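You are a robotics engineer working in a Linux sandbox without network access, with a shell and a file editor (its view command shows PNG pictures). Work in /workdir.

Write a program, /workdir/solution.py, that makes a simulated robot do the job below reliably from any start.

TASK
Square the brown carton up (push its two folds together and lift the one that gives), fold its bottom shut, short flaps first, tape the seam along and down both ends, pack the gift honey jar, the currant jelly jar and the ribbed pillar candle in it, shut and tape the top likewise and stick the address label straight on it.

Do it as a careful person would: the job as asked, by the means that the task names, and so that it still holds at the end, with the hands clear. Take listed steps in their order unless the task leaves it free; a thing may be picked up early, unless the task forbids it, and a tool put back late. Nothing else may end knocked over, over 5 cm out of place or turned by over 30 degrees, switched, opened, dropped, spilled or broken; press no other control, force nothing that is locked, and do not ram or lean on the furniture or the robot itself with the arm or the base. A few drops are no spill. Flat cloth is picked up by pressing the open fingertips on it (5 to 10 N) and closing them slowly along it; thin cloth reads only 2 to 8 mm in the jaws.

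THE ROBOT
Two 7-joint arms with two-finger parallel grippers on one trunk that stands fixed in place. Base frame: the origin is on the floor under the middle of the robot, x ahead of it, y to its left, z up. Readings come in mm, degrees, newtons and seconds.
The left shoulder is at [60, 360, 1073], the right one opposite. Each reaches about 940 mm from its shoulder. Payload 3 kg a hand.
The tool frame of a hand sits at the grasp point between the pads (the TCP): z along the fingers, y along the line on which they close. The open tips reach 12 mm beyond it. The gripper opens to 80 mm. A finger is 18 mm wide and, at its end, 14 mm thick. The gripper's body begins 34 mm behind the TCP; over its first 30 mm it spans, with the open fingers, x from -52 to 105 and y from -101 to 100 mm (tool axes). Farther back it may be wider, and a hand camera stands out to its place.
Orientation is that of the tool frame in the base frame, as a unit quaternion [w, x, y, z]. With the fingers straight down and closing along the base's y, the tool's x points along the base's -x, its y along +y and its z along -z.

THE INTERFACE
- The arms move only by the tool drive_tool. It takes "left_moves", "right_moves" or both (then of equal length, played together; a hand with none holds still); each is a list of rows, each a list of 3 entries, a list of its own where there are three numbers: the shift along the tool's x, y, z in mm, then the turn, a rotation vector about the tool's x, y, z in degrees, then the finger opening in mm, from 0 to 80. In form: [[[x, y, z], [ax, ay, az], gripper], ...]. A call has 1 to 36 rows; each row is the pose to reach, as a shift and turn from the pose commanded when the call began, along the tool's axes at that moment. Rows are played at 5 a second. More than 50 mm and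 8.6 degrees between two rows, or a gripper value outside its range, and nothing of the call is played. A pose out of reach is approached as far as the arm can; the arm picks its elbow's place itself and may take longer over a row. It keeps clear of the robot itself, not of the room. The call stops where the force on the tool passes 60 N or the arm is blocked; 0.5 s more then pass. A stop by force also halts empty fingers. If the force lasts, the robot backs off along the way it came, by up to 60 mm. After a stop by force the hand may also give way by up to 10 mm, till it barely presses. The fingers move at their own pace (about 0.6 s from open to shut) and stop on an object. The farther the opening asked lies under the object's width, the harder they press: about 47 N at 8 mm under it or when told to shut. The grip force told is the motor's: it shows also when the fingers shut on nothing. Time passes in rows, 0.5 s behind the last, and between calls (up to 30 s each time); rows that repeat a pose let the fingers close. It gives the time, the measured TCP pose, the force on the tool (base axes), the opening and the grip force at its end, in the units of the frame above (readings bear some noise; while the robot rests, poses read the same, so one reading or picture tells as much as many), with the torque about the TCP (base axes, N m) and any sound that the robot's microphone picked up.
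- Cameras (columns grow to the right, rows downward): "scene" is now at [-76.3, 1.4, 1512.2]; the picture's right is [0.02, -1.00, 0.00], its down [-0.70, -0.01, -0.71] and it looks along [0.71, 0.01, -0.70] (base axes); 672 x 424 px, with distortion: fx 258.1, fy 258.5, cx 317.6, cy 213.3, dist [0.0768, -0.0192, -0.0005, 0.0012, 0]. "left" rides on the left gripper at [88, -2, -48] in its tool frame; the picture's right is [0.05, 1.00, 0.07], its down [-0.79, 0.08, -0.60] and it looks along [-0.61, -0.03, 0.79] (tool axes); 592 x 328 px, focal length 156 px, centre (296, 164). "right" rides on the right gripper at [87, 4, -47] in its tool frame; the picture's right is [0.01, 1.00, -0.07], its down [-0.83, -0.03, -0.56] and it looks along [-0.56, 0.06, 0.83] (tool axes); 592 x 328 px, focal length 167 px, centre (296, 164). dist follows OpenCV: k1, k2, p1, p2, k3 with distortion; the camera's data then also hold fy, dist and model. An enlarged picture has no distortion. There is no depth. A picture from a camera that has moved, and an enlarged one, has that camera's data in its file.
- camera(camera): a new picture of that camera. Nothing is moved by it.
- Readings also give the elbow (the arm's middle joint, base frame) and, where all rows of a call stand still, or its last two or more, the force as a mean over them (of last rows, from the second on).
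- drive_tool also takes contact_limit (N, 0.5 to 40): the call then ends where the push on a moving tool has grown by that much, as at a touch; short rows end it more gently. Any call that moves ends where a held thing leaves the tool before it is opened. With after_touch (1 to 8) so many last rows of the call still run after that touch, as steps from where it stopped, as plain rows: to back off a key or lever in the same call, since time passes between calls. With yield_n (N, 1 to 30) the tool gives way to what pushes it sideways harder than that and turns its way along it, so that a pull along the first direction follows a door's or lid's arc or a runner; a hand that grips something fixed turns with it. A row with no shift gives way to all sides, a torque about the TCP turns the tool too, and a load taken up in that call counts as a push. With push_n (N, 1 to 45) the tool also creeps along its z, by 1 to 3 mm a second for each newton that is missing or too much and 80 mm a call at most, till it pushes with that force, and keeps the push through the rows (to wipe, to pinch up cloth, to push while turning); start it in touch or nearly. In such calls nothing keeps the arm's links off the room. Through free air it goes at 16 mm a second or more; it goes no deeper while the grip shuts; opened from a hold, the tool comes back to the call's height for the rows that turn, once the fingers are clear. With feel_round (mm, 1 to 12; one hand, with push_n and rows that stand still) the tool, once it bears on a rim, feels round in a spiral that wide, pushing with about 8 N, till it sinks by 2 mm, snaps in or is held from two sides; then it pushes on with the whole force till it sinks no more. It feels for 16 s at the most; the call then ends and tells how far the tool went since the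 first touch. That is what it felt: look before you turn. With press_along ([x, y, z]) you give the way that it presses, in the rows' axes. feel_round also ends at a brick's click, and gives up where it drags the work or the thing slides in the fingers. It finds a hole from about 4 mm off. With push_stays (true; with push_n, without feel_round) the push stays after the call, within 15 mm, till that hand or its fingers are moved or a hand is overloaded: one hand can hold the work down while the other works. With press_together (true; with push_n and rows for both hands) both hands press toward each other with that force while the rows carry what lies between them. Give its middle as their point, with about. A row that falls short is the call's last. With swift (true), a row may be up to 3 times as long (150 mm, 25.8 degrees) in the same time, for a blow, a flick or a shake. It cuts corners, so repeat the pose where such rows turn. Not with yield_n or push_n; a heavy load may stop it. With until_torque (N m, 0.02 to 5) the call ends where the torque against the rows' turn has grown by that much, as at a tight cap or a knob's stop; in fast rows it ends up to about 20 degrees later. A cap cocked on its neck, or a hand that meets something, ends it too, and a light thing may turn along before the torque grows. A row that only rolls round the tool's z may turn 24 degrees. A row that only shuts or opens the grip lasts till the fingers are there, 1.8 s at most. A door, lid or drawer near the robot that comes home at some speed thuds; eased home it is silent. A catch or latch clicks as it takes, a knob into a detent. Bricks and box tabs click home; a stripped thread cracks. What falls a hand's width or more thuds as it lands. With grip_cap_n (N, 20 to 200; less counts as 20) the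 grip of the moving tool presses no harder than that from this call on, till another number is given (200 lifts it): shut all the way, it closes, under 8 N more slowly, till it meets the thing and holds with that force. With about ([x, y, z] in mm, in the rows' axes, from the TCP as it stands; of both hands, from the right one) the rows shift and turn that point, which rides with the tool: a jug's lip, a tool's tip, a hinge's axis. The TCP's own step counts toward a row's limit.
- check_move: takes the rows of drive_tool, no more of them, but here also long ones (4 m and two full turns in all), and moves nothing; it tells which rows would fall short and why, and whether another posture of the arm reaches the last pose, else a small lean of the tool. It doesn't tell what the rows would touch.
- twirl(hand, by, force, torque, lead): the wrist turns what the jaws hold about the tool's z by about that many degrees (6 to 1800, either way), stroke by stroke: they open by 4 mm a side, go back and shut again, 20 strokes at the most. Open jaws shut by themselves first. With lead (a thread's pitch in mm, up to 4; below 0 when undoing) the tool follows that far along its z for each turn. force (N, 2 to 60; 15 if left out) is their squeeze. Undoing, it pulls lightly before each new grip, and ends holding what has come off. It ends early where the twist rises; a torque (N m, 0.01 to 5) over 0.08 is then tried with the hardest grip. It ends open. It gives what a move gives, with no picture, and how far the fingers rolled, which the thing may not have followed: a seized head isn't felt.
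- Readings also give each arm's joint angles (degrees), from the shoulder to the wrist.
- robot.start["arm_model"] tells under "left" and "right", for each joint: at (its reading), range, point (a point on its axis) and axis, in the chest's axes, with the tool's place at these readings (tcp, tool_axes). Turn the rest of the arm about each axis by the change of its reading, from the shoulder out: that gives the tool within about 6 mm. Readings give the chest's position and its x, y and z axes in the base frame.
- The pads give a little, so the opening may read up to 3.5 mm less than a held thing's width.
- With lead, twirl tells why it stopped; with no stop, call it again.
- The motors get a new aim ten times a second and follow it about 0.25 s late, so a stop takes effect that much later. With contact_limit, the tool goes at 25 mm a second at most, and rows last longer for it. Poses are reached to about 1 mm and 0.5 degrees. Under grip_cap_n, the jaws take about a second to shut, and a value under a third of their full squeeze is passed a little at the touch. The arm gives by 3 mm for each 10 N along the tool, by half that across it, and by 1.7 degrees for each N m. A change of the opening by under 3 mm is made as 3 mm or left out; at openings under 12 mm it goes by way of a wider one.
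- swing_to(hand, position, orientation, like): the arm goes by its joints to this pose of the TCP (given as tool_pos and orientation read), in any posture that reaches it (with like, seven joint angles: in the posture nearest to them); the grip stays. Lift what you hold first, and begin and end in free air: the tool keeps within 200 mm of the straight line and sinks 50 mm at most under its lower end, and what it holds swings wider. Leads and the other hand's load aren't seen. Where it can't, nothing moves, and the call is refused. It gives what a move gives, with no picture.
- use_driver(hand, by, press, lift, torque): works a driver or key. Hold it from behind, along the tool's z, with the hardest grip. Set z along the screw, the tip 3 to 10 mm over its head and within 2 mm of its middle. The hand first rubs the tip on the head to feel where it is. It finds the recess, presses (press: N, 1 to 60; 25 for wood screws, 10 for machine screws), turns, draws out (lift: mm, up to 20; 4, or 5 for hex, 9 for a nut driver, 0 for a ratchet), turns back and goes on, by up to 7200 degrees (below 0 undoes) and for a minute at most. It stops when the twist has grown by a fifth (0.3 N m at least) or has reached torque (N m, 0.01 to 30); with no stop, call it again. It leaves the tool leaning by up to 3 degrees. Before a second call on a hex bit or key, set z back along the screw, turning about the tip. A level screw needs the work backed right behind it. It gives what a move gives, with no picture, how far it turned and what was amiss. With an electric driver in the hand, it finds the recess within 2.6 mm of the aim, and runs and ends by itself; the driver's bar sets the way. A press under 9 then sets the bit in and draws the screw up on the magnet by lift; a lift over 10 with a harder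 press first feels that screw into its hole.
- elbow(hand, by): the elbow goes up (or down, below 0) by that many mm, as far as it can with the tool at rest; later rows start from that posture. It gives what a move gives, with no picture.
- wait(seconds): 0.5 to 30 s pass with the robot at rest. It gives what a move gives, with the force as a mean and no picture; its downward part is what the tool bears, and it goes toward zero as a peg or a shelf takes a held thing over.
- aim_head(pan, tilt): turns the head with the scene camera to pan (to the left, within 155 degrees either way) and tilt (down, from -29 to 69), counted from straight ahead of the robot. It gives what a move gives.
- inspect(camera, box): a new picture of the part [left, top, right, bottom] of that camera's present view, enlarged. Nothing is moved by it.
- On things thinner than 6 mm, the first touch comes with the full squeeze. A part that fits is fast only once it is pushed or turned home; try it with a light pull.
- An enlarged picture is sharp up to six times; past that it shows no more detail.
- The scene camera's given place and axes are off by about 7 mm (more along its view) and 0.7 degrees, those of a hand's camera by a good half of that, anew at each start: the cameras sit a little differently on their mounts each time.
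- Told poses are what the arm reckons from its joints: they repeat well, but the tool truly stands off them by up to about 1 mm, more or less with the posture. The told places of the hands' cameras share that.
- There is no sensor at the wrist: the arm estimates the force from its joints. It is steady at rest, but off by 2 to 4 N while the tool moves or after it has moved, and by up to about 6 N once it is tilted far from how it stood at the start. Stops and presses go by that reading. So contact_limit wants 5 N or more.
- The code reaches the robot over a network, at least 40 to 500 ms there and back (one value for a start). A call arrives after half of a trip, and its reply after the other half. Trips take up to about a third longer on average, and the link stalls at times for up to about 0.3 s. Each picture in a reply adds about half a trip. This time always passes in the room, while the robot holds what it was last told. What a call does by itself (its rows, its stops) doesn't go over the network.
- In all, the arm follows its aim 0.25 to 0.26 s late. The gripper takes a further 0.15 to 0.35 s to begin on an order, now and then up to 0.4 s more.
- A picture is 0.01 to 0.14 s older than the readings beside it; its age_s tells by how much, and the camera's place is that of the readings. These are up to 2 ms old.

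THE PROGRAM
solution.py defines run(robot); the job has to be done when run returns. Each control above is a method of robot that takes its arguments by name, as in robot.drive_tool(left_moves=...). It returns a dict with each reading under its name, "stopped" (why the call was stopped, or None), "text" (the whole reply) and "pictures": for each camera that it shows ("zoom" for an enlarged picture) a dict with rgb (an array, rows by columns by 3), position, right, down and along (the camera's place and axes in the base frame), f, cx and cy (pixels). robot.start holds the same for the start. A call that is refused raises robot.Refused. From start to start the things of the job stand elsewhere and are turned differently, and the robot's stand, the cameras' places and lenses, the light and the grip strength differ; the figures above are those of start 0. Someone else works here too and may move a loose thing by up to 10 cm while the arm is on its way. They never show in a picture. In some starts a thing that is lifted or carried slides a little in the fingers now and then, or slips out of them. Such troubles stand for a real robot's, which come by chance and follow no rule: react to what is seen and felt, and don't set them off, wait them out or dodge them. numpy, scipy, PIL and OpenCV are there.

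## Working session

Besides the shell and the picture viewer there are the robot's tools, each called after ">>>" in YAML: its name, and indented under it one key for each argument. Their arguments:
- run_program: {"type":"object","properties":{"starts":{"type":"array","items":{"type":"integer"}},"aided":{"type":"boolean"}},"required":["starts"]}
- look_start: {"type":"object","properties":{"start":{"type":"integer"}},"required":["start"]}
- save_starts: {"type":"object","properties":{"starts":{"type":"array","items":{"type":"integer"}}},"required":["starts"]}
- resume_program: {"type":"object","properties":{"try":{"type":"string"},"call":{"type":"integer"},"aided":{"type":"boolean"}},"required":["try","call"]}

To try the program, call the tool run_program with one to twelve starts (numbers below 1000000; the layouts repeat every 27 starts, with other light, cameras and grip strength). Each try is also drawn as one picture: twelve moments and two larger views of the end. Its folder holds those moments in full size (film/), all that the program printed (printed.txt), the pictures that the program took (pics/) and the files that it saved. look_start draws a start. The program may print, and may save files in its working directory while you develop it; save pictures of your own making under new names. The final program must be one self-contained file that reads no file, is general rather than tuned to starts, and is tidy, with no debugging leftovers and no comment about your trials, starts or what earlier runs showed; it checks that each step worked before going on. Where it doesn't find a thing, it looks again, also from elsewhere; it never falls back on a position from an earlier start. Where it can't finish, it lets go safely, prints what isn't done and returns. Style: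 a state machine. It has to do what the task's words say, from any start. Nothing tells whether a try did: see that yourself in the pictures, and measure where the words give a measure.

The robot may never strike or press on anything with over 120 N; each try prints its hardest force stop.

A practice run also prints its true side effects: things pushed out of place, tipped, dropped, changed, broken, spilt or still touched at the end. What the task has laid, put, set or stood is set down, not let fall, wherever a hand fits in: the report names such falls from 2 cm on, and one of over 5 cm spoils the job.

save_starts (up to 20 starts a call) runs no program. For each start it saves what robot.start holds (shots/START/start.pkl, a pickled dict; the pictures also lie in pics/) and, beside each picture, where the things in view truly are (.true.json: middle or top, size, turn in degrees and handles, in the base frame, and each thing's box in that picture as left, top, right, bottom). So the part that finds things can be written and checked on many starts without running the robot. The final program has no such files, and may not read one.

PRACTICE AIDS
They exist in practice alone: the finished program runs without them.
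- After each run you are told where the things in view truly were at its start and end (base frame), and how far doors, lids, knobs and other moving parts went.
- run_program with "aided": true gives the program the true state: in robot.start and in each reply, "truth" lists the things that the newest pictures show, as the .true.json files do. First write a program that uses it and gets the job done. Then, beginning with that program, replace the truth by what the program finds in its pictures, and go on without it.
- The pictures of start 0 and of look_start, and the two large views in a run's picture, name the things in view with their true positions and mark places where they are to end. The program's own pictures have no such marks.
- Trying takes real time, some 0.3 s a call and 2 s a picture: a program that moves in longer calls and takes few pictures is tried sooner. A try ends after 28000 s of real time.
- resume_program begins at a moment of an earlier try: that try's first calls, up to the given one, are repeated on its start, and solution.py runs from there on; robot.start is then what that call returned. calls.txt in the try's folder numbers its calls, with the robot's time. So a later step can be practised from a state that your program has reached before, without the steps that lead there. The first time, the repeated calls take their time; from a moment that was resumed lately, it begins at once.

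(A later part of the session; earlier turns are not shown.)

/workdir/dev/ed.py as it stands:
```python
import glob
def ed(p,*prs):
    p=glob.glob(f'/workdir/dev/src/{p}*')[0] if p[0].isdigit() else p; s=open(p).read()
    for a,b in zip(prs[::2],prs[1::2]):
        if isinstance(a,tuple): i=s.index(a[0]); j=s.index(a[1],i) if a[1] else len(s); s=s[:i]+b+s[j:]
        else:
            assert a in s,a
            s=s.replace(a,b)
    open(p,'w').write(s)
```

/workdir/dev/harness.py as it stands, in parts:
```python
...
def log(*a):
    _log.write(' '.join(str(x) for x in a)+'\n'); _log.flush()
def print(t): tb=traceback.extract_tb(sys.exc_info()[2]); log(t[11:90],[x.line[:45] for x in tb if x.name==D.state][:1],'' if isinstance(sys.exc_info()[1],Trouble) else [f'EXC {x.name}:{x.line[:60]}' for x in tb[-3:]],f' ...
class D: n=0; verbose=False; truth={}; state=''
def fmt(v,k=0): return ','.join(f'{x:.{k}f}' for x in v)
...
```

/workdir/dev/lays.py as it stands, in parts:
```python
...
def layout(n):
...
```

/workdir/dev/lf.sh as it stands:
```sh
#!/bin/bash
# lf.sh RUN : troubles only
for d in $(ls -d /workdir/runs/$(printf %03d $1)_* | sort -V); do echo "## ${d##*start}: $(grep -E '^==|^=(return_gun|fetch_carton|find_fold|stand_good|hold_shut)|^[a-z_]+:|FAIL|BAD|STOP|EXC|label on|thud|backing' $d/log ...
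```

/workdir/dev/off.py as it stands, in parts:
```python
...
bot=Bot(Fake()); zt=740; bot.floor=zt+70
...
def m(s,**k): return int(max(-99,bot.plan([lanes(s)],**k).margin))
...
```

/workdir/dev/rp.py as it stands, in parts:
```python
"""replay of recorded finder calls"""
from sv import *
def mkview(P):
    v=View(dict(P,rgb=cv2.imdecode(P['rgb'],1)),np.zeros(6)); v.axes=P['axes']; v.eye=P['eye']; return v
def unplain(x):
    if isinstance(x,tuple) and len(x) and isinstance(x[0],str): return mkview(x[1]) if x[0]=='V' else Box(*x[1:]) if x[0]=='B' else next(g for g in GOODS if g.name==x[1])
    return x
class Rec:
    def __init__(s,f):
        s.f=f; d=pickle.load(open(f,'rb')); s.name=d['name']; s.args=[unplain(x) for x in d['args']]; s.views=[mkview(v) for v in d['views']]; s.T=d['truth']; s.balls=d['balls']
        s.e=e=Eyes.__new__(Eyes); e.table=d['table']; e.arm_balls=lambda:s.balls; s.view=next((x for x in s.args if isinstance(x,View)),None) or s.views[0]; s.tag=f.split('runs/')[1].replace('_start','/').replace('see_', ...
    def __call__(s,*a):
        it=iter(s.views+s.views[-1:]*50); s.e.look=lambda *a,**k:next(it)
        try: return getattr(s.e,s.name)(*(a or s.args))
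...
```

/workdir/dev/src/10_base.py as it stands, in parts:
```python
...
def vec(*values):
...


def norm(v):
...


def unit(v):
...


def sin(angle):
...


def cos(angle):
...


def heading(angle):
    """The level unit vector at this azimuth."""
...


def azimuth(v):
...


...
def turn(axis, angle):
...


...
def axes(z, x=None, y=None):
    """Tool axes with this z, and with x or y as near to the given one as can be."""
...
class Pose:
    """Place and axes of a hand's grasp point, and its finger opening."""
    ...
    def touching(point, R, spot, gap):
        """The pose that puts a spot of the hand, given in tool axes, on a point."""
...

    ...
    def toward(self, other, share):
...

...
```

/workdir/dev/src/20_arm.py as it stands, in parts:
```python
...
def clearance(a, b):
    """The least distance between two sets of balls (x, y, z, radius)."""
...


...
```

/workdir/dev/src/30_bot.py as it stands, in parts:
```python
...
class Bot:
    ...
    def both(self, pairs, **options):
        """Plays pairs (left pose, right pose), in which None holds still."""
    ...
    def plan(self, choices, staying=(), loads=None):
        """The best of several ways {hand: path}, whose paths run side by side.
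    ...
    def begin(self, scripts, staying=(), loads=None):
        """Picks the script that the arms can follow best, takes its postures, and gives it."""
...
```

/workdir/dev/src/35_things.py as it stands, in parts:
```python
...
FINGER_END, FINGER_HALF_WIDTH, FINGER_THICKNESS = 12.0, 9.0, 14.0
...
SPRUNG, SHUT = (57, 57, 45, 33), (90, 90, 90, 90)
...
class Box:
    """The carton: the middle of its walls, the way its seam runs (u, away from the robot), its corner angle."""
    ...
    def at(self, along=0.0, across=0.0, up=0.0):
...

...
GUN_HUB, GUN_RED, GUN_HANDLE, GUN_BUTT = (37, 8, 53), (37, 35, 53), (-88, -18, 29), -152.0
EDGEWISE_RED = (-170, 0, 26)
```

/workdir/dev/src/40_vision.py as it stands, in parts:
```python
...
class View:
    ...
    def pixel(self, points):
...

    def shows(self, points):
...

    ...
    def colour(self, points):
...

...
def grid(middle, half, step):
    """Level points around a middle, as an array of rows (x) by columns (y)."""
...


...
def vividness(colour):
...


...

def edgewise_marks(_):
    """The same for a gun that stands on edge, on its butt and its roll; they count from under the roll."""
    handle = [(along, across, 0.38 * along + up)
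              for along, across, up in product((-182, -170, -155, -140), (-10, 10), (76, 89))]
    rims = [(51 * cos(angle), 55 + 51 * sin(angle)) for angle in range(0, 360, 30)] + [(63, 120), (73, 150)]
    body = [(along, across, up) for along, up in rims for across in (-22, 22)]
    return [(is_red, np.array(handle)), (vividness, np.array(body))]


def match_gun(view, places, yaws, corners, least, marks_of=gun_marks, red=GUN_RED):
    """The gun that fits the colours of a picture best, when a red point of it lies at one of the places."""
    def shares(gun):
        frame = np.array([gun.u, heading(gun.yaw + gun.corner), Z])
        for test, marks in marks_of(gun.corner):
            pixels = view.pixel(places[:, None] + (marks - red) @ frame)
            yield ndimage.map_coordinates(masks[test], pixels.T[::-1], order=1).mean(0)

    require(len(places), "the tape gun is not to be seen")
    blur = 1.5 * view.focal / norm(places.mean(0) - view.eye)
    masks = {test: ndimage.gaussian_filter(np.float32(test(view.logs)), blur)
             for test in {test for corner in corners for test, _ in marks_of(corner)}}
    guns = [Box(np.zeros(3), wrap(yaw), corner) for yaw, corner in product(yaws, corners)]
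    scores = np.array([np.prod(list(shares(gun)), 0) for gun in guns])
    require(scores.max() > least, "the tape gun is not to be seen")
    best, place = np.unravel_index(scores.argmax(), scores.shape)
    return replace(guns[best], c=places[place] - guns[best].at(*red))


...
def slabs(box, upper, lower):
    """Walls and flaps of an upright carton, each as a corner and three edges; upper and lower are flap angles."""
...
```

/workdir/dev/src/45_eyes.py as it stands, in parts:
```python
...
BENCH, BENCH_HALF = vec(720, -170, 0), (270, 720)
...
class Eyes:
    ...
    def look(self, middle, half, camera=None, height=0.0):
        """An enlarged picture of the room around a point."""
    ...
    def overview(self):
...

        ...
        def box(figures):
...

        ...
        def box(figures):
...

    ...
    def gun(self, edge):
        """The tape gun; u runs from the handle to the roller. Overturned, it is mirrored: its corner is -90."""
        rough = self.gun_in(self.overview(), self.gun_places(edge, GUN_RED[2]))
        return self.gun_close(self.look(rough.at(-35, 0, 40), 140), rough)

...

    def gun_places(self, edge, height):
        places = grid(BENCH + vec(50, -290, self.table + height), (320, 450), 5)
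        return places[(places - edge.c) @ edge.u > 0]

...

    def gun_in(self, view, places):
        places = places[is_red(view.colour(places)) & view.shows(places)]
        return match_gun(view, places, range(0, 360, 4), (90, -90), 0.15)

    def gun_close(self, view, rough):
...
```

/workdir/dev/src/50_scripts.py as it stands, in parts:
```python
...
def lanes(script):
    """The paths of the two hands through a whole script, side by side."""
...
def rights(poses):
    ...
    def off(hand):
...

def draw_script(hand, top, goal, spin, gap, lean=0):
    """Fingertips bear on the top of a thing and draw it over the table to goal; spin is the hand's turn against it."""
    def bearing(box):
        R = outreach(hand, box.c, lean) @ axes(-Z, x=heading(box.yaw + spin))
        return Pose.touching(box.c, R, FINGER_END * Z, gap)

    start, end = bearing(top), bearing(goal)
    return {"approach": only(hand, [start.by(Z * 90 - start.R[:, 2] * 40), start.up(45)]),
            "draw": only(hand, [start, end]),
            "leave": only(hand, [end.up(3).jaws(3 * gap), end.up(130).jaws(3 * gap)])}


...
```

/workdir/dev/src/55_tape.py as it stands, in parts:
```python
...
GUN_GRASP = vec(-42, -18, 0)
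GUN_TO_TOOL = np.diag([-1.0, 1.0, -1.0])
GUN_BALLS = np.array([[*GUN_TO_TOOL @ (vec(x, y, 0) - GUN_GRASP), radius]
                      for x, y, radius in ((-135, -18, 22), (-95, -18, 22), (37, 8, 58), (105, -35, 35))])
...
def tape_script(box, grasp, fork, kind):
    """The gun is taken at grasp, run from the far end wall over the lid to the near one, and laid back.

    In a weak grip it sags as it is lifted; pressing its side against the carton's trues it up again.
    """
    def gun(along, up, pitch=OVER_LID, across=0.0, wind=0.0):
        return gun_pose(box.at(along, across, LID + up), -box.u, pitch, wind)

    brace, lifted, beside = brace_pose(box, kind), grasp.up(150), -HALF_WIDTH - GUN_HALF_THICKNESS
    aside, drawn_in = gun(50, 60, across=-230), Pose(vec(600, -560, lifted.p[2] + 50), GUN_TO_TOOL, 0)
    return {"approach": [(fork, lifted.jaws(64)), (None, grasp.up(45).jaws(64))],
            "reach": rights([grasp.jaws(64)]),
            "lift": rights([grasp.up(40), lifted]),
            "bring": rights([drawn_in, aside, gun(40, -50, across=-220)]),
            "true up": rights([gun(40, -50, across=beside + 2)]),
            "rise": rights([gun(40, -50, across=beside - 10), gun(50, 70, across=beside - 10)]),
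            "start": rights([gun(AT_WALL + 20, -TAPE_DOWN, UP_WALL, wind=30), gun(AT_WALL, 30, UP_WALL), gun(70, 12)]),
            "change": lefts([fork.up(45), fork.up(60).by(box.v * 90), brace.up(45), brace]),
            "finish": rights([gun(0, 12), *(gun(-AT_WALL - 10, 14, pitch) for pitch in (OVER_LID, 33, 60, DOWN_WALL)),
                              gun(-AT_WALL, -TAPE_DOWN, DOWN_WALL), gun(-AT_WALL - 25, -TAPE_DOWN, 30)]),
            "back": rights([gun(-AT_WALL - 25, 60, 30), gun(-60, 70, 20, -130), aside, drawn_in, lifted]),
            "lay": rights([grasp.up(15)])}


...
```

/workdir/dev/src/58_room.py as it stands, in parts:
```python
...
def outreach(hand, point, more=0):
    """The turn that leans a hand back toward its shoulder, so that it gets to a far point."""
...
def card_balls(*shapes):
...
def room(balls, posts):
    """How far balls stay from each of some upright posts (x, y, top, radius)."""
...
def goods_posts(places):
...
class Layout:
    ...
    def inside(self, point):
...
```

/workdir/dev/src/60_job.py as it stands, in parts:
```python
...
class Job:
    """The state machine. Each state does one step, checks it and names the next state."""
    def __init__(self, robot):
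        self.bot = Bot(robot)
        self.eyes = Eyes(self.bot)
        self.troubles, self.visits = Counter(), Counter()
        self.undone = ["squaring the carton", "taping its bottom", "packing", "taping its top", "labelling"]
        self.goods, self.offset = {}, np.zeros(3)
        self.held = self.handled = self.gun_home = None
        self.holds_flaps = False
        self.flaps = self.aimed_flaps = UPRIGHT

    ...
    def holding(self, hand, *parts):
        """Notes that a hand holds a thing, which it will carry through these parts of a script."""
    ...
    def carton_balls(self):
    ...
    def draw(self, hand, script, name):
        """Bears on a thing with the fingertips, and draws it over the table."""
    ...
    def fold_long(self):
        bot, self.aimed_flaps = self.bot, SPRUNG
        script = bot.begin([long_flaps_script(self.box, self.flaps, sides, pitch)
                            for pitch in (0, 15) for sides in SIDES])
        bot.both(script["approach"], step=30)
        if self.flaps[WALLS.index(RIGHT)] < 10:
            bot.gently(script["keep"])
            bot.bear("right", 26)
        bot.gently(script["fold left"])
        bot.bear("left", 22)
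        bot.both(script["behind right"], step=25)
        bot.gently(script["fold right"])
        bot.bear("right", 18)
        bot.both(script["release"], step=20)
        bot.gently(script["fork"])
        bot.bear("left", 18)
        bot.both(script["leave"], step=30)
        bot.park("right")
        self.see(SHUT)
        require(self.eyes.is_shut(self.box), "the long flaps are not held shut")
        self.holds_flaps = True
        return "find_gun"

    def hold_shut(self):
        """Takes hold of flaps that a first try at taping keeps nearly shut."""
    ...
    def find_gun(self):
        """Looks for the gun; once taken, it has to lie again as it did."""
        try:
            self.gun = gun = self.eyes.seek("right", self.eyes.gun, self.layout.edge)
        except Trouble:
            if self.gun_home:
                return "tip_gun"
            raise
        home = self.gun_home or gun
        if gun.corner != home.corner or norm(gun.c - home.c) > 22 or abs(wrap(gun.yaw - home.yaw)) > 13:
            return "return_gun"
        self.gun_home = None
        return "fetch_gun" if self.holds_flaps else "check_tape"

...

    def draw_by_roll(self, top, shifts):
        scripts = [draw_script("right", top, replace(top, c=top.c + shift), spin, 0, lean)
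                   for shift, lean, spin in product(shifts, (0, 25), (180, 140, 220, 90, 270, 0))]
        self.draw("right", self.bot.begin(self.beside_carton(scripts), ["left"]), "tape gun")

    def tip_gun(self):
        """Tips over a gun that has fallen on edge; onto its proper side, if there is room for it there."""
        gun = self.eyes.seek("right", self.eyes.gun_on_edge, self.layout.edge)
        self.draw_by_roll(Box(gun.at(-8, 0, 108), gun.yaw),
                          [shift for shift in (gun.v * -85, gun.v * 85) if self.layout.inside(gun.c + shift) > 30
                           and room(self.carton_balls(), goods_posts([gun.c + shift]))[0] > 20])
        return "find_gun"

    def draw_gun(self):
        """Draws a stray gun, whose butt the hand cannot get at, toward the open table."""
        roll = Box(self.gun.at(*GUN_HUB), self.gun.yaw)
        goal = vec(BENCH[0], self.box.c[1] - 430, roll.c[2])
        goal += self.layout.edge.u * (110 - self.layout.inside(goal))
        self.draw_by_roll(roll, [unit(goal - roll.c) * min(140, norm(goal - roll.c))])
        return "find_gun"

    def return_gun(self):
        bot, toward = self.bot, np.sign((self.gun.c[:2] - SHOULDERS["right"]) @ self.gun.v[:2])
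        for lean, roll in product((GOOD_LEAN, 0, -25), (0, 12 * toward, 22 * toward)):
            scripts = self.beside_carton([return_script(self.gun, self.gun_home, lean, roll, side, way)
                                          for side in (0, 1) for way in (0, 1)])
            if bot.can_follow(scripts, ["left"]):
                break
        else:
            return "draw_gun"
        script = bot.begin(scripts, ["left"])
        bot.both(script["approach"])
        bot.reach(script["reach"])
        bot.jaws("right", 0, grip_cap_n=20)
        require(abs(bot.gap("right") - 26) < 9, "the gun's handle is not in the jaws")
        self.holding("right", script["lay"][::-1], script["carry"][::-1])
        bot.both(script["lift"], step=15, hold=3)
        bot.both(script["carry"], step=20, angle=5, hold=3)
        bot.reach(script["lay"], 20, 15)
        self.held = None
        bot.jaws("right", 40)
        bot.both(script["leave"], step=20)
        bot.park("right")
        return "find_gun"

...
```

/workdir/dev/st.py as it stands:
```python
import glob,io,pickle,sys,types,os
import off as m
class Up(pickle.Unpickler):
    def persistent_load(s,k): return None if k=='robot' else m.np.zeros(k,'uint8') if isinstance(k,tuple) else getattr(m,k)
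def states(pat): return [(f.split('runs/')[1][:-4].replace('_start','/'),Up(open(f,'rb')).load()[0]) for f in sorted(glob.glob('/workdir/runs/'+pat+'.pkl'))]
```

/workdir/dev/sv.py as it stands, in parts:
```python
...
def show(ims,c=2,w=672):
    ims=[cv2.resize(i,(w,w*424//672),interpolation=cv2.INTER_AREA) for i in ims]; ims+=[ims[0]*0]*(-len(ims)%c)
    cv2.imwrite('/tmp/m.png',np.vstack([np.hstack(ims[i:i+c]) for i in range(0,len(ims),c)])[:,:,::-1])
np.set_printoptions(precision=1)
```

```bash
cd /workdir/dev && cp -r src bak/src_127 && cat > e1.py <<'E'
from ed import ed
ed('35','EDGEWISE_RED = (-170, 0, 26)\n','EDGEWISE_TOP = (0, 0, 108)\n')
ed('40',('def edgewise_marks','def match_gun'),'''def edgewise_marks(corner):
    """The same for a gun on edge, its nose up (corner 90) or down; they count from the table under its roll."""
    slope, heights, nose = (0.38, (76, 89), [(63, 120), (73, 150)]) if corner > 0 else (0.12, (29, 43), [])
    handle = [(along, across, slope * along + up)
              for along, across, up in product((-182, -170, -155, -140), (-10, 10), heights)]
    rims = [(51 * cos(angle), 57 + 51 * sin(angle)) for angle in range(0, 360 if nose else 181, 30)]
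    body = [(along, across, up) for along, up in rims + nose for across in (-22, 22)]
    return [(is_red, np.array(handle)), (vividness, np.array(body))]


''',
'''marks_of=gun_marks, red=GUN_RED):
    """The gun that fits the colours of a picture best, when a red point of it lies at one of the places."""''',
'''marks_of=gun_marks, point=GUN_RED):
    """The gun that fits the colours of a picture best, when a given point of it lies at one of the places."""''',
'(marks - red)','(marks - point)','.at(*red))','.at(*point))')
ed('45',('        rough = self.gun_in(self.overview()','    def gun_places'),'''        view, places = self.overview(), self.gun_places(edge, GUN_RED[2])
        rough = self.gun_in(view, places)
        with suppress(Trouble):
            return self.gun_close(self.look(rough.at(-35, 0, 40), 140), rough)
        return self.gun_in(view, places, 0.7)

    def gun_on_edge(self, edge):
        match = partial(match_gun, least=0.45, marks_of=edgewise_marks, point=EDGEWISE_TOP)
        view, places = self.overview(), self.gun_places(edge, EDGEWISE_TOP[2])
        rough = match(view, places[vividness(view.colour(places)) * view.shows(places) > 0.5], range(0, 360, 5), (90, -90))
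        return match(self.look(rough.at(-60, 0, 50), 160), grid(rough.at(*EDGEWISE_TOP), 24, 2).reshape(-1, 3),
                     rough.yaw + np.arange(-10, 11), [rough.corner])

''','def gun_in(self, view, places):','def gun_in(self, view, places, least=0.15):','(90, -90), 0.15)','(90, -90), least)')
E
python e1.py; cat > t.py <<'E'
import rp,pickle,sys,off,time
from sv import *
S=[]
_rq=off.require
def rq(c,m):
    L=sys._getframe(1).f_locals
    if 'scores' in L:
        S.append(round(float(L['scores'].max()),2)); return
    _rq(c,m)
off.require=rq
ims=[]
for t in '124/198/0200 124/198/0203 124/218/0242 124/218/0244 127/198/0314 127/198/0316 127/198/0328 127/220/0286 127/220/0289 127/218/0313 127/196/0232 127/216/0217'.split():
    a,b,c=t.split('/'); r=rp.Rec(f'/workdir/runs/{a}_start{b}/see_{c}_gun_.pkl'); S.clear()
    r.name='gun_on_edge'; t0=time.time(); e=r()
    print(r.tag,len(r.views),S,e and (e.c[:2].round(),round(e.yaw),e.corner),round(time.time()-t0,1),flush=True)
    if e:
        v=r.views[-1]; im=v.rgb[...,::-1].copy() if hasattr(v,'rgb') else np.uint8(np.clip(np.exp(v.logs),0,255))[...,::-1].copy()
        P=np.vstack([v.pixel(np.array([e.at(*m) for m in ms])) for _,ms in edgewise_marks(e.corner)])
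        lo=np.maximum(P.min(0)-25,0).astype(int); n=int((P.max(0)+25-lo).max()); k=400/n
        im=cv2.warpAffine(im,np.float32([[k,0,-k*lo[0]],[0,k,-k*lo[1]]]),(400,400))
        for p in (P-lo)*k: cv2.circle(im,tuple(p.astype(int).tolist()),2,(255,255,0),-1)
        ims.append(im)
ims+=[ims[0]*0]*(12-len(ims)); cv2.imwrite('/tmp/m.png',np.vstack([np.hstack(ims[i:i+4]) for i in (0,4,8)]))
E
python t.py
```

```text
124/198/0200_gun_ 2 [0.72, 0.74] (array([ 952., -343.]), 140, -90) 0.3
124/198/0203_gun_ 2 [0.81, 0.8] (array([ 939., -356.]), 143, -90) 0.3
124/218/0242_gun_ 1 [0.7, 0.73] (array([ 705., -370.]), 159, 90) 0.3
124/218/0244_gun_ 1 [0.63, 0.66] (array([ 686., -363.]), 161, -90) 0.2
127/198/0314_gun_ 1 [0.59, 0.65] (array([ 750., -417.]), 167, 90) 0.3
127/198/0316_gun_ 1 [0.44, 0.49] (array([ 740., -419.]), 167, 90) 0.2
127/198/0328_gun_ 1 [0.5, 0.58] (array([ 768., -336.]), 167, 90) 0.3
127/220/0286_gun_ 2 [0.86, 0.83] (array([ 676., -628.]), -1, -90) 0.3
127/220/0289_gun_ 2 [0.82, 0.88] (array([ 677., -644.]), 0, -90) 0.8
127/218/0313_gun_ 2 [0.99, 0.95] (array([ 547., -722.]), -10, -90) 0.4
127/196/0232_gun_ 1 [0.0, 0.0] (array([ 786., -579.]), -10, 90) 0.1
127/216/0217_gun_ 1 [0.0, 0.07] (array([690.,  -6.]), -68, -90) 0.1
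```

View /tmp/m.png

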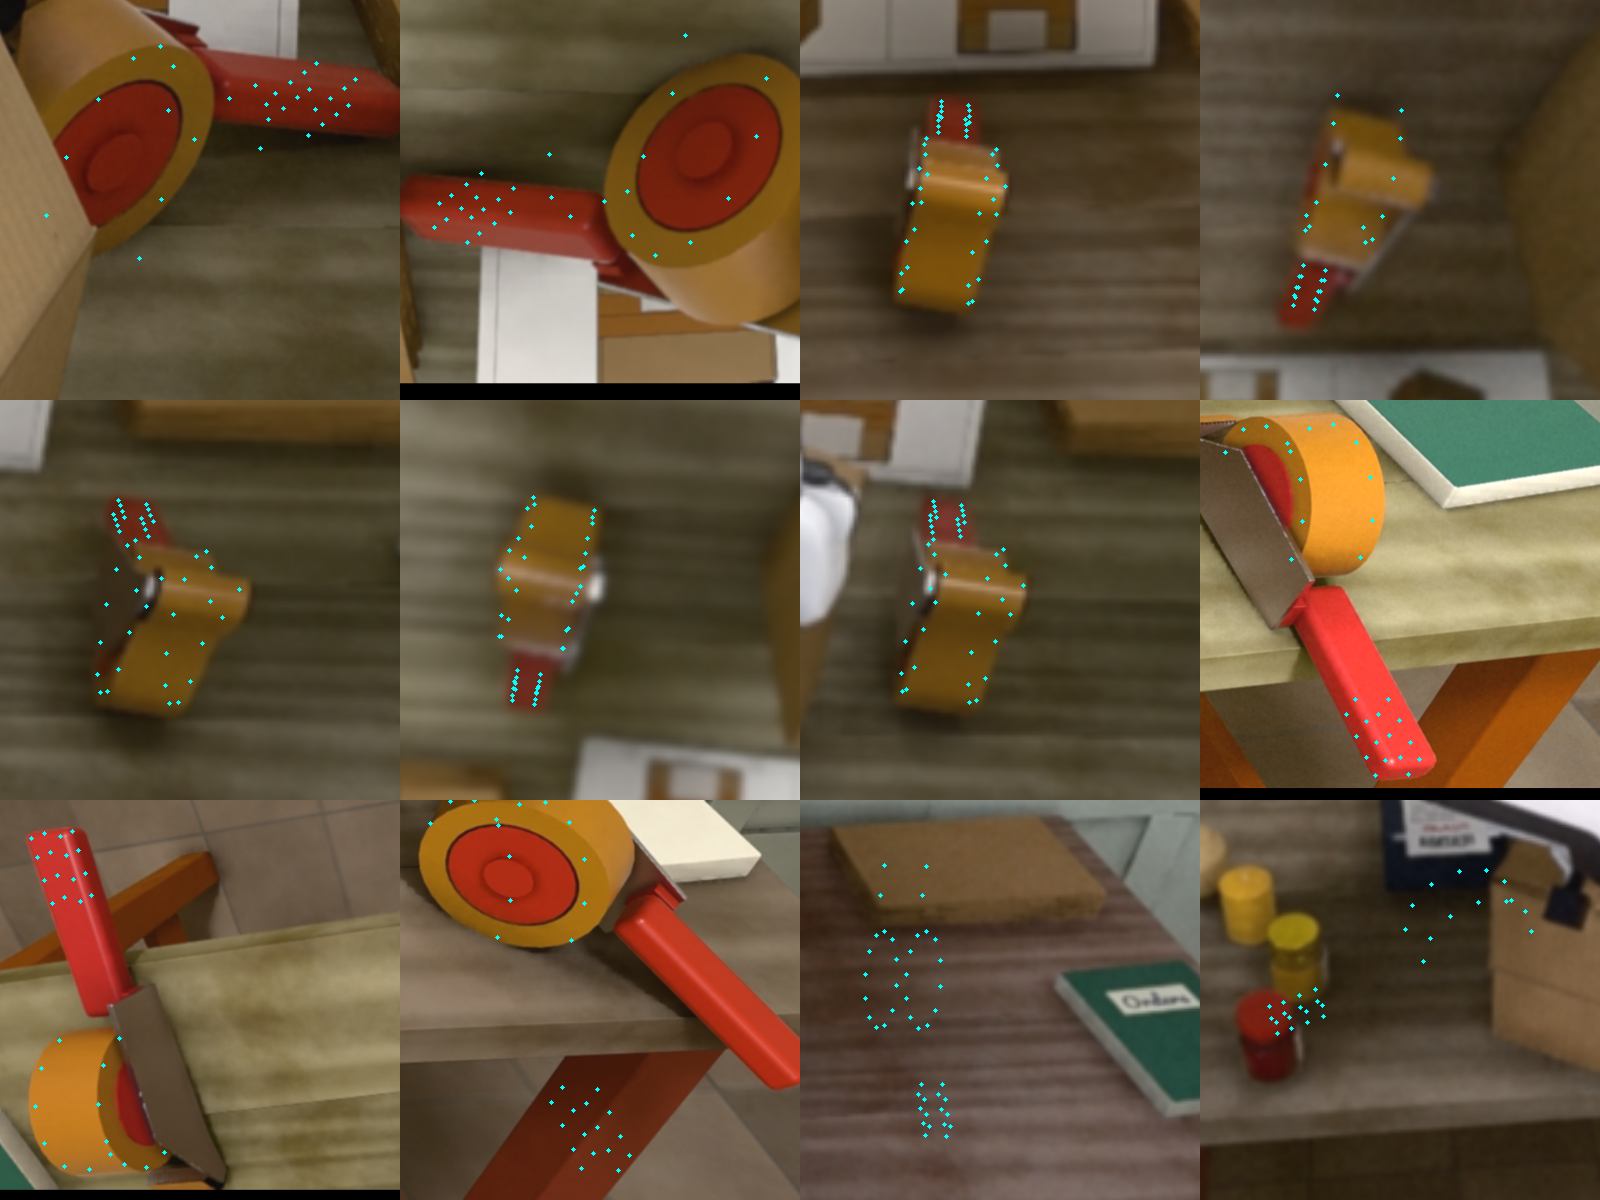

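```bash
cd /workdir/dev && cat > e1.py <<'E'
from ed import ed
ed('45','''        rough = match(view, places[vividness(view.colour(places)) * view.shows(places) > 0.5], range(0, 360, 5), (90, -90))
''','''        places = places[(vividness(view.colour(places)) > 0.5) & view.shows(places)]
        rough = match(view, places, range(0, 360, 5), (90, -90))
''','least=0.45, marks_of','least=0.4, marks_of')
ed('50',('def draw_script','        return Pose.touching(box.c, R, FINGER_END * Z, gap)'),'''def draw_script(hand, top, goal, spin, gap, lean=0, trail=0):
    """Fingertips bear on the top of a thing and draw it over the table to goal.

    Spin is the hand's turn against the thing, and trail the angle by which the fingers trail behind the wrist.
    """
    def bearing(box):
        R = outreach(hand, box.c, lean) @ axes(-Z, x=heading(box.yaw + spin))
        R = turn(heading(azimuth(goal.c - top.c) + 90), trail) @ R
''')
ed('55','''    aside, drawn_in = gun(50, 60, across=-230), Pose(vec(600, -560, lifted.p[2] + 50), GUN_TO_TOOL, 0)
''','''    aside, ahead = gun(50, -40, across=-225), Pose(vec(720, -540, lifted.p[2]), GUN_TO_TOOL, 0)
''','rights([drawn_in, aside, gun(40, -50, across=-220)])','rights([ahead, aside])',
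'''gun(-60, 70, 20, -130), aside, drawn_in, lifted]),''','''gun(-60, 70, 20, -130), aside.up(70), ahead, lifted]),''')
ed('60','self.holds_flaps = False\n        self.flaps =','self.holds_flaps = self.butt_is_hemmed_in = False\n        self.flaps =',
'''            return "return_gun"
''','''            return "draw_gun" if self.butt_is_hemmed_in else "return_gun"
''',
'def draw_by_roll(self, top, shifts):','def draw_by_roll(self, top, shifts, trail=0):',
'spin, 0, lean)\n                   for shift','spin, 0, lean, trail)\n                   for shift',
('        self.draw_by_roll(Box(gun.at(-8','        return "find_gun"\n\n    def draw_gun'),'''        ends = [end for end in (gun.at(0, -85), gun.at(0, 85))
                if self.layout.inside(end) > 30 and room(self.carton_balls(), goods_posts([end]))[0] > 20]
        self.draw_by_roll(Box(gun.at(-8, 0, EDGEWISE_TOP[2]), gun.yaw), [end - gun.c for end in ends], trail=20)
''',
'''        roll = Box(self.gun.at(*GUN_HUB), self.gun.yaw)
''','''        self.butt_is_hemmed_in = False
        roll = Box(self.gun.at(*GUN_HUB), self.gun.yaw)
''',
'''        script = bot.begin(scripts, ["left"])
        bot.both(script["approach"])
''','''        script = bot.begin(scripts, ["left"])
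        self.butt_is_hemmed_in = True
        bot.both(script["approach"])
''','''        self.holding("right", script["lay"][::-1]''','''        self.butt_is_hemmed_in = False
        self.holding("right", script["lay"][::-1]''')
E
python e1.py; sed -n '/def draw_by_roll/,/def draw_gun/p' src/60_job.py; sed -n '/def touching/,+6p' src/10_base.py; cat > t.py <<'E'
import sys,time,glob
from st import *
import off
from off import *
for d in sorted(glob.glob('../runs/124_start*'))+sorted(glob.glob('../runs/110_start*')):
  for f in sorted(glob.glob(d+'/st_*fetch_gun*'))[:2]:
    (_,j),=states(f[8:-4]); off.bot=bot=j.bot
    gun=j.gun
    grasp = Pose(gun.at(*GUN_GRASP[:2], 28), turn(Z, gun.yaw) @ GUN_TO_TOOL, 0)
    ss=[tape_script(j.box,grasp,bot.aim['left'],kind) for kind in (0,1,-1)]; s=ss[0]
    out=[]
    for P in ([s['lift'][-1][1]]+[p for _,p in s['bring']], [p for _,p in s['back']][1:]):
        B=np.vstack([np.c_[q.p+GUN_BALLS[:,:3]@q.R.T,GUN_BALLS[:,3]] for a,b in zip(P,P[1:]) for q in (a.toward(b,t) for t in np.linspace(0,1,12))])
        out+=[round((B[:,2]-B[:,3]).min()-j.eyes.table),round((B[:,0]+B[:,3]).max()),round(clearance(B,card_balls(slabs(j.box,SHUT,SHUT))))]
    print(d[-12:],round(j.box.c[2]-j.eyes.table),round(bot.plan([lanes(s) for s in ss],['left'],{'right':GUN_BALLS}).margin),out,end=' | ',flush=True)
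E
python t.py
```

```text
    def draw_by_roll(self, top, shifts, trail=0):
        scripts = [draw_script("right", top, replace(top, c=top.c + shift), spin, 0, lean, trail)
                   for shift, lean, spin in product(shifts, (0, 25), (180, 140, 220, 90, 270, 0))]
        self.draw("right", self.bot.begin(self.beside_carton(scripts), ["left"]), "tape gun")

    def tip_gun(self):
        """Tips over a gun that has fallen on edge; onto its proper side, if there is room for it there."""
        gun = self.eyes.seek("right", self.eyes.gun_on_edge, self.layout.edge)
        ends = [end for end in (gun.at(0, -85), gun.at(0, 85))
                if self.layout.inside(end) > 30 and room(self.carton_balls(), goods_posts([end]))[0] > 20]
        self.draw_by_roll(Box(gun.at(-8, 0, EDGEWISE_TOP[2]), gun.yaw), [end - gun.c for end in ends], trail=20)
        return "find_gun"

    def draw_gun(self):
    def touching(point, R, spot, gap):
        """The pose that puts a spot of the hand, given in tool axes, on a point."""
        return Pose(point - R @ np.asarray(spot, float), R, gap)

    def by(self, shift):
        return replace(self, p=self.p + shift)

124_start196 128 8 [117, 902, 102, 120, 902, 88] | 124_start196 50 10 [58, 902, 103, 112, 902, 87] | 124_start198 128 14 [117, 935, 102, 120, 935, 88] | 124_start204 128 13 [117, 902, 102, 120, 902, 88] | 124_start204 50 11 [58, 902, 103, 112, 902, 87] | 124_start205 128 10 [116, 902, 102, 120, 902, 88] | 124_start205 50 10 [58, 902, 103, 112, 902, 87] | 124_start207 128 12 [116, 921, 102, 120, 921, 88] | 124_start207 128 12 [116, 921, 102, 120, 921, 88] | 124_start208 128 12 [117, 951, 102, 120, 951, 88] | 124_start208 50 11 [58, 952, 103, 112, 952, 87] | 124_start216 128 9 [116, 925, 102, 120, 925, 88] | 124_start216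 50 13 [58, 929, 103, 112, 929, 87] | 124_start217 128 13 [117, 902, 102, 120, 902, 87] | 124_start218 128 9 [117, 902, 102, 120, 902, 88] | 124_start219 128 13 [117, 902, 102, 120, 902, 88] | 124_start219 50 13 [58, 902, 103, 112, 902, 87] | 124_start220 128 12 [116, 960, 102, 120, 960, 88] | 124_start220 50 11 [58, 961, 103, 112, 961, 87] | 124_start221 128 14 [117, 961, 102, 120, 961, 88] | 124_start221 50 11 [58, 962, 103, 112, 962, 87] | 110_start165 128 10 [116, 902, 102, 120, 902, 88] | 110_start165 50 11 [58, 902, 103, 112, 902, 87] | 110_start178 128 9 [116, 902, 102, 120, 902, 88] | 110_start178 50 10 [58, 902, 103, 112, 902, 87] | 110_start191 128 9 [117, 902, 102, 120, 902, 88] | 110_start191 50 11 [58, 902, 103, 112, 902, 87] | 110_start192 128 10 [117, 902, 102, 120, 902, 88] | 110_start192 50 14 [58, 902, 103, 112, 902, 87] | 110_start196 128 10 [117, 902, 102, 120, 902, 88] | 110_start196 128 10 [117, 902, 102, 120, 902, 88] | 110_start197 128 12 [116, 902, 102, 120, 902, 88] | 110_start197 50 11 [58, 902, 103, 112, 902, 87] | 110_start198 128 13 [117, 936, 102, 120, 936, 88] | 110_start198 128 13 [117, 936, 102, 120, 936, 88] | 110_start199 128 14 [116, 913, 102, 120, 913, 88] | 110_start199 50 13 [58, 917, 103, 112, 917, 87] | 110_start200 128 12 [117, 985, 102, 120, 985, 88] | 110_start200 50 12 [58, 985, 103, 112, 985, 87] | 110_start201 128 12 [117, 903, 102, 120, 903, 88] | 110_start201 50 15 [58, 904, 103, 112, 904, 87] | 110_start203 128 10 [117, 908, 102, 120, 908, 88] | 110_start203 50 14 [58, 908, 103, 112, 908, 87] | 110_start204 128 13 [117, 902, 102, 120, 902, 88] | 110_start204 128 13 [117, 902, 102, 120, 902, 88] | 
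```

```bash
cd /workdir/dev && cat > e1.py <<'E'
from ed import ed
ed('55','vec(720, -540','vec(705, -540')
ed('60',('    def draw_by_roll','        self.draw("right", self.bot.begin(self.beside'),'''    def draw_by_roll(self, strokes, yaw, trail=0):
        scripts = [draw_script("right", Box(start, yaw), Box(end, yaw), spin, 0, lean, trail)
                   for (start, end), lean, spin in product(strokes, (0, 25), (180, 140, 220, 90, 270, 0))]
''',('        ends = [end for end in (gun.at(0, -85)','        return "find_gun"\n\n    def draw_gun'),
'''        strokes = [[gun.at(-8, side * across, EDGEWISE_TOP[2]) for across in (8, 90)] for side in (-1, 1)
                   if self.layout.inside(place := gun.at(0, side * 85)) > 30
                   and room(self.carton_balls(), goods_posts([place]))[0] > 20]
        self.draw_by_roll(strokes, gun.yaw, trail=20)
''',('        roll = Box(self.gun.at(*GUN_HUB)','        return "find_gun"\n\n    def return_gun'),'''        roll = self.gun.at(*GUN_HUB)
        goal = vec(BENCH[0], self.box.c[1] - 430, roll[2])
        goal += self.layout.edge.u * (110 - self.layout.inside(goal))
        self.draw_by_roll([(roll, roll + unit(goal - roll) * min(140, norm(goal - roll)))], self.gun.yaw)
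''')
E
python e1.py; python lint.py 20 | tail -5; cat b.py | head -40; cat > x.py <<'E'
_step=Job.step
def step(s,state):
    if not hasattr(s,'butt_is_hemmed_in'): s.butt_is_hemmed_in=False
    if state=='tape': return 'end'
    r=_step(s,state)
    if state=='find_gun': log(f'gun: {fmt(s.gun.c[:2])},{s.gun.yaw:.0f},{s.gun.corner:.0f} -> {r}@{D.n}')
    return r
Job.step=step
E
for s in 198 204 205 220; do grep "^=find_gun" ../runs/127_start$s/log.txt | tr '\n' ' '; echo; done; grep "^=find_gun" ../runs/124_start218/log.txt
```

```text
[]
#!/usr/bin/env python3
"""b.py [-r run state] [-s stop] [-v st1,st2(=2)] [-n (no aid)] : build the dev solution.py"""
import sys,glob,base64,os,py_compile
a=sys.argv[1:]; saved=[]; first=''; stop=''; verb={}; aid=True
while a:
    if a[0]=='-r':
        rn,_,sn=a[1].partition('/'); d=glob.glob('/workdir/runs/%03d_*%s'%(int(rn),sn and 'start'+sn))[0]; f=sorted(glob.glob(f'{d}/st_*{a[2]}.pkl' if not a[2].isdigit() else f'{d}/st_{int(a[2]):04d}_*.pkl'))[-1]
        saved.append(base64.b64encode(open(f,'rb').read()).decode()); print('resume',os.path.basename(d),'call',int(os.path.basename(f).split('_')[1])); a=a[3:]
    elif a[0]=='-s': stop=a[1]; a=a[2:]
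    elif a[0]=='-v': verb={x.split('=')[0]:int((x+'=1').split('=')[1]) for x in a[1].split(',')}; a=a[2:]
    elif a[0]=='-f': first=a[1]; a=a[2:]
    elif a[0]=='-n': aid=False; a=a[1:]
src=''.join(open(f).read() for f in sorted(glob.glob('/workdir/dev/src/*.py')))+open('/workdir/dev/harness.py').read()
if aid: src+=open('/workdir/dev/aid.py').read()
if os.path.exists('/workdir/dev/x.py'): src+=open('/workdir/dev/x.py').read()
open('/workdir/solution.py','w').write(src+f'SAVED={saved!r}; STOP_AT={stop!r}; START={first!r}; VERBOSE={verb!r}\n'); py_compile.compile('/workdir/solution.py',doraise=True)
from lint import lint
print(lint(open('/workdir/solution.py').read()) or 'ok')
=find_gun@168 =find_gun@185 =find_gun@195 =find_gun@204 =find_gun@215 =find_gun@231 =find_gun@248 =find_gun@264 =find_gun@281 =find_gun@296 =find_gun@313 =find_gun@327 =find_gun@341 =find_gun@355 =find_gun@369 =find_gun@383 =find_gun@397 =find_gun@411 =find_gun@425 =find_gun@439 =find_gun@453 =find_gun@467 =find_gun@481 =find_gun@495 =find_gun@509 =find_gun@523 =find_gun@537 =find_gun@540 =find_gun@542 
=find_gun@166 =find_gun@183 =find_gun@199 =find_gun@215 =find_gun@232 =find_gun@247 =find_gun@264 =find_gun@283 =find_gun@298 =find_gun@311 
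=find_gun@231 =find_gun@248 =find_gun@259 =find_gun@275 =find_gun@292 =find_gun@303 =find_gun@314 
=find_gun@204 =find_gun@221 =find_gun@235 =find_gun@251 =find_gun@267 =find_gun@284 =find_gun@293 =find_gun@302 
=find_gun@221
=find_gun@241
=find_gun@248
=find_gun@255
```

```bash
cd /workdir/dev && python b.py -r 127/198 313 -r 127/220 284 -r 127/205 292 -r 127/204 264
```

```text
resume 127_start198 call 313
resume 127_start220 call 284
resume 127_start205 call 292
resume 127_start204 call 264
ok
```

>>> resume_program:
  try: "127_start198"
  call: 313
  aided: true

```text
start 198: the program ran to its end; ended at 871 s after 45 calls; force stops 0; side effects: parcel back bottom is still touched; parcel front bottom is still touched; parcel gun is still touched; picture: runs/128_start198/film.png
truly, at the start (base frame, mm): brown carton middle [688.0, -39.0, 732.0], turned -86.0 degrees; gift honey jar middle [807.0, 313.0, 765.0], turned -30.0 degrees; brown carton inside top [646.0, -42.0, 814.0], turned -86.0 degrees; currant jelly jar middle [709.0, 159.0, 765.0], turned -72.0 degrees; ribbed pillar candle middle [638.0, 316.0, 760.0], turned -141.0 degrees; address label middle [903.0, 125.0, 805.0], turned -94.0 degrees; brown carton back bottom flap middle [611.0, -204.0, 741.0], turned to 0.0 degrees (shut 90.0, open 0.0); brown carton front bottom flap middle [599.0, -45.0, 732.0], turned to 0.0 degrees (shut 90.0, open 0.0); brown carton left bottom flap middle [601.0, -15.0, 739.0], turned to 0.0 degrees (shut 90.0, open 0.0); brown carton back wall middle [699.0, -198.0, 741.0], turned to 178.0 degrees (shut 90.0, open 0.0); brown carton left wall middle [686.0, -9.0, 739.0], turned to 2.0 degrees (shut 90.0, open 0.0); brown carton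 back top flap middle [788.0, -192.0, 741.0], turned to 0.0 degrees (shut 90.0, open 0.0); brown carton left top flap middle [770.0, -2.0, 739.0], turned to 0.0 degrees (shut 90.0, open 0.0); brown carton front top flap middle [776.0, -32.0, 732.0], turned to 0.0 degrees (shut 90.0, open 0.0)
truly, at the end (base frame, mm): brown carton middle [666.0, -215.0, 859.0], turned -23.0 degrees; gift honey jar middle [807.0, 313.0, 765.0], turned -30.0 degrees; brown carton inside top [698.0, -139.0, 901.0], turned -23.0 degrees; currant jelly jar middle [756.0, 195.0, 765.0], turned -78.0 degrees; ribbed pillar candle middle [638.0, 316.0, 760.0], turned -141.0 degrees; address label middle [903.0, 125.0, 805.0], turned -94.0 degrees; brown carton left bottom flap middle [635.0, -114.0, 904.0], turned to 89.5 degrees (shut 90.0, open 0.0); red tape gun middle [667.0, -383.0, 1015.0], turned -26.0 degrees; brown carton left wall middle [598.0, -97.0, 859.0], turned to 87.6 degrees (shut 90.0, open 0.0); brown carton front bottom flap middle [682.0, -177.0, 913.0], turned to 81.6 degrees (shut 90.0, open 0.0); brown carton back bottom flap middle [720.0, -104.0, 913.0], turned to 82.6 degrees (shut 90.0, open 0.0); brown carton back wall middle [736.0, -66.0, 859.0], turned to 92.4 degrees (shut 90.0, open 0.0); brown carton left top flap middle [598.0, -97.0, 774.0], turned to -0.0 degrees (shut 90.0, open 0.0); brown carton front top flap middle [667.0, -214.0, 770.0], turned to 1.4 degrees (shut 90.0, open 0.0); brown carton back top flap middle [736.0, -67.0, 770.0], turned to 0.7 degrees (shut 90.0, open 0.0); label feeder middle [929.0, 123.0, 768.0], turned -94.0 degrees
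truly, parts that move: brown carton back bottom flap turns from 90 (shut) to 0 (open) degrees: 0 at the start, -6.2 to 90.3 on the way, 82.6 at the end; brown carton front bottom flap turns from 90 (shut) to 0 (open) degrees: 0 at the start, -133.8 to 90.3 on the way, 81.6 at the end; brown carton left bottom flap turns from 90 (shut) to 0 (open) degrees: 0 at the start, -1 to 113.6 on the way, 89.5 at the end; brown carton back wall turns from 90 (shut) to 0 (open) degrees: 178 at the start, 45 to 178 on the way, 92.4 at the end; brown carton left wall turns from 90 (shut) to 0 (open) degrees: 2 at the start, 2 to 135 on the way, 87.6 at the end; brown carton back top flap turns from 90 (shut) to 0 (open) degrees: 0 at the start, -0.3 to 8.1 on the way, 0.7 at the end; brown carton left top flap turns from 90 (shut) to 0 (open) degrees: 0 at the start, 0 to 0 on the way, -0 at the end; brown carton front top flap turns from 90 (shut) to 0 (open) degrees: 0 at the start, -2.4 to 3.3 on the way, 1.4 at the end
```

>>> resume_program:
  try: "127_start205"
  call: 292
  aided: true

```text
start 205: the program ran to its end; ended at 824 s after 71 calls; force stops 0; side effects: parcel back bottom is still touched; parcel front bottom is still touched; parcel gun is still touched; picture: runs/129_start205/film.png
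truly, at the start (base frame, mm): gift honey jar middle [879.0, 52.0, 783.0], turned -95.0 degrees; brown carton inside top [694.0, -212.0, 832.0], turned -116.0 degrees; currant jelly jar middle [790.0, 117.0, 783.0], turned 24.0 degrees; ribbed pillar candle middle [643.0, 31.0, 778.0], turned 88.0 degrees; address label middle [853.0, -47.0, 823.0], turned -97.0 degrees; brown carton back bottom flap middle [582.0, -335.0, 759.0], turned to 0.0 degrees (shut 90.0, open 0.0); brown carton right bottom flap middle [572.0, -364.0, 753.0], turned to -0.0 degrees (shut 90.0, open 0.0); parcel string ball middle [777.0, 263.0, 778.0], turned -141.0 degrees; brown carton back wall middle [661.0, -374.0, 759.0], turned to 178.0 degrees (shut 90.0, open 0.0); brown carton front bottom flap middle [652.0, -192.0, 750.0], turned to 0.0 degrees (shut 90.0, open 0.0); brown carton left bottom flap middle [669.0, -166.0, 757.0], turned to 0.0 degrees (shut 90.0, open 0.0); label feeder middle [878.0, -49.0, 786.0], turned -97.0 degrees; brown carton left wall middle [745.0, -204.0, 757.0], turned to 2.0 degrees (shut 90.0, open 0.0); brown carton back top flap middle [741.0, -414.0, 759.0], turned to 0.0 degrees (shut 90.0, open 0.0)
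truly, at the end (base frame, mm): brown carton middle [638.0, -208.0, 877.0], turned -19.0 degrees; gift honey jar middle [879.0, 52.0, 783.0], turned -95.0 degrees; brown carton inside top [665.0, -131.0, 919.0], turned -19.0 degrees; currant jelly jar middle [790.0, 117.0, 783.0], turned 24.0 degrees; ribbed pillar candle middle [643.0, 208.0, 778.0], turned 88.0 degrees; address label middle [853.0, -47.0, 823.0], turned -97.0 degrees; brown carton left bottom flap middle [601.0, -110.0, 922.0], turned to 89.6 degrees (shut 90.0, open 0.0); red tape gun middle [656.0, -385.0, 1031.0], turned -20.0 degrees; brown carton left wall middle [563.0, -95.0, 877.0], turned to 87.6 degrees (shut 90.0, open 0.0); brown carton front bottom flap middle [652.0, -170.0, 930.0], turned to 83.8 degrees (shut 90.0, open 0.0); brown carton back bottom flap middle [685.0, -95.0, 928.0], turned to 85.6 degrees (shut 90.0, open 0.0); brown carton back wall middle [699.0, -56.0, 877.0], turned to 92.4 degrees (shut 90.0, open 0.0); brown carton right bottom flap middle [736.0, -155.0, 922.0], turned to 89.6 degrees (shut 90.0, open 0.0); brown carton left top flap middle [563.0, -95.0, 792.0], turned to 0.3 degrees (shut 90.0, open 0.0); brown carton front top flap middle [638.0, -208.0, 788.0], turned to -0.0 degrees (shut 90.0, open 0.0); brown carton back top flap middle [698.0, -58.0, 788.0], turned to 2.2 degrees (shut 90.0, open 0.0)
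truly, parts that move: brown carton back bottom flap turns from 90 (shut) to 0 (open) degrees: 0 at the start, -5.6 to 90.3 on the way, 85.6 at the end; brown carton right bottom flap turns from 90 (shut) to 0 (open) degrees: -0 at the start, -0 to 115 on the way, 89.6 at the end; brown carton back wall turns from 90 (shut) to 0 (open) degrees: 178 at the start, 45 to 178 on the way, 92.4 at the end; brown carton front bottom flap turns from 90 (shut) to 0 (open) degrees: 0 at the start, -133.5 to 90.3 on the way, 83.8 at the end; brown carton left bottom flap turns from 90 (shut) to 0 (open) degrees: 0 at the start, -0.5 to 116.6 on the way, 89.6 at the end; brown carton left wall turns from 90 (shut) to 0 (open) degrees: 2 at the start, 2 to 135 on the way, 87.6 at the end; brown carton back top flap turns from 90 (shut) to 0 (open) degrees: 0 at the start, 0 to 12.4 on the way, 2.2 at the end; brown carton left top flap turns from 90 (shut) to 0 (open) degrees: 0 at the start, 0 to 0.4 on the way, 0.3 at the end
```

```bash
cd /workdir/dev; ./lf.sh 128; ./lf.sh 129
```

```text
## 198:  gun ? FAIL gun ? FAIL gun: 785,-447,6,90 -> tip_gun@317 tip_gun: the right hand fell short ['self.draw_by_roll(strokes, gun.yaw, trail=20)'] @324 gun: 787,-392,162,90 -> return_gun@331 =return_gun@331 gun: 788,-448,7,90 -> fetch_gun@347 == end @356 t=870 
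## 205:  gun ? FAIL gun: 834,-303,-130,-90 -> return_gun@297 =return_gun@297 [300] return_gun:11 r 909,-220,867 F-0,-0,1 g66 the right forearm leant on something, up to 32 N STOP row 11 (right hand): the a return_gun: stopped in row 11 (right hand): the arm was blocked (forearm on som ['bot.both(script["approach"])'] @300 gun ? FAIL gun: 834,-304,-130,-90 -> draw_gun@309 gun: 751,-416,-130,-90 -> return_gun@320 =return_gun@320 gun: 680,-655,8,-90 -> return_gun@336 =return_gun@336 gun: 684,-669,12,90 -> fetch_gun@352 == end @361 t=823 
```

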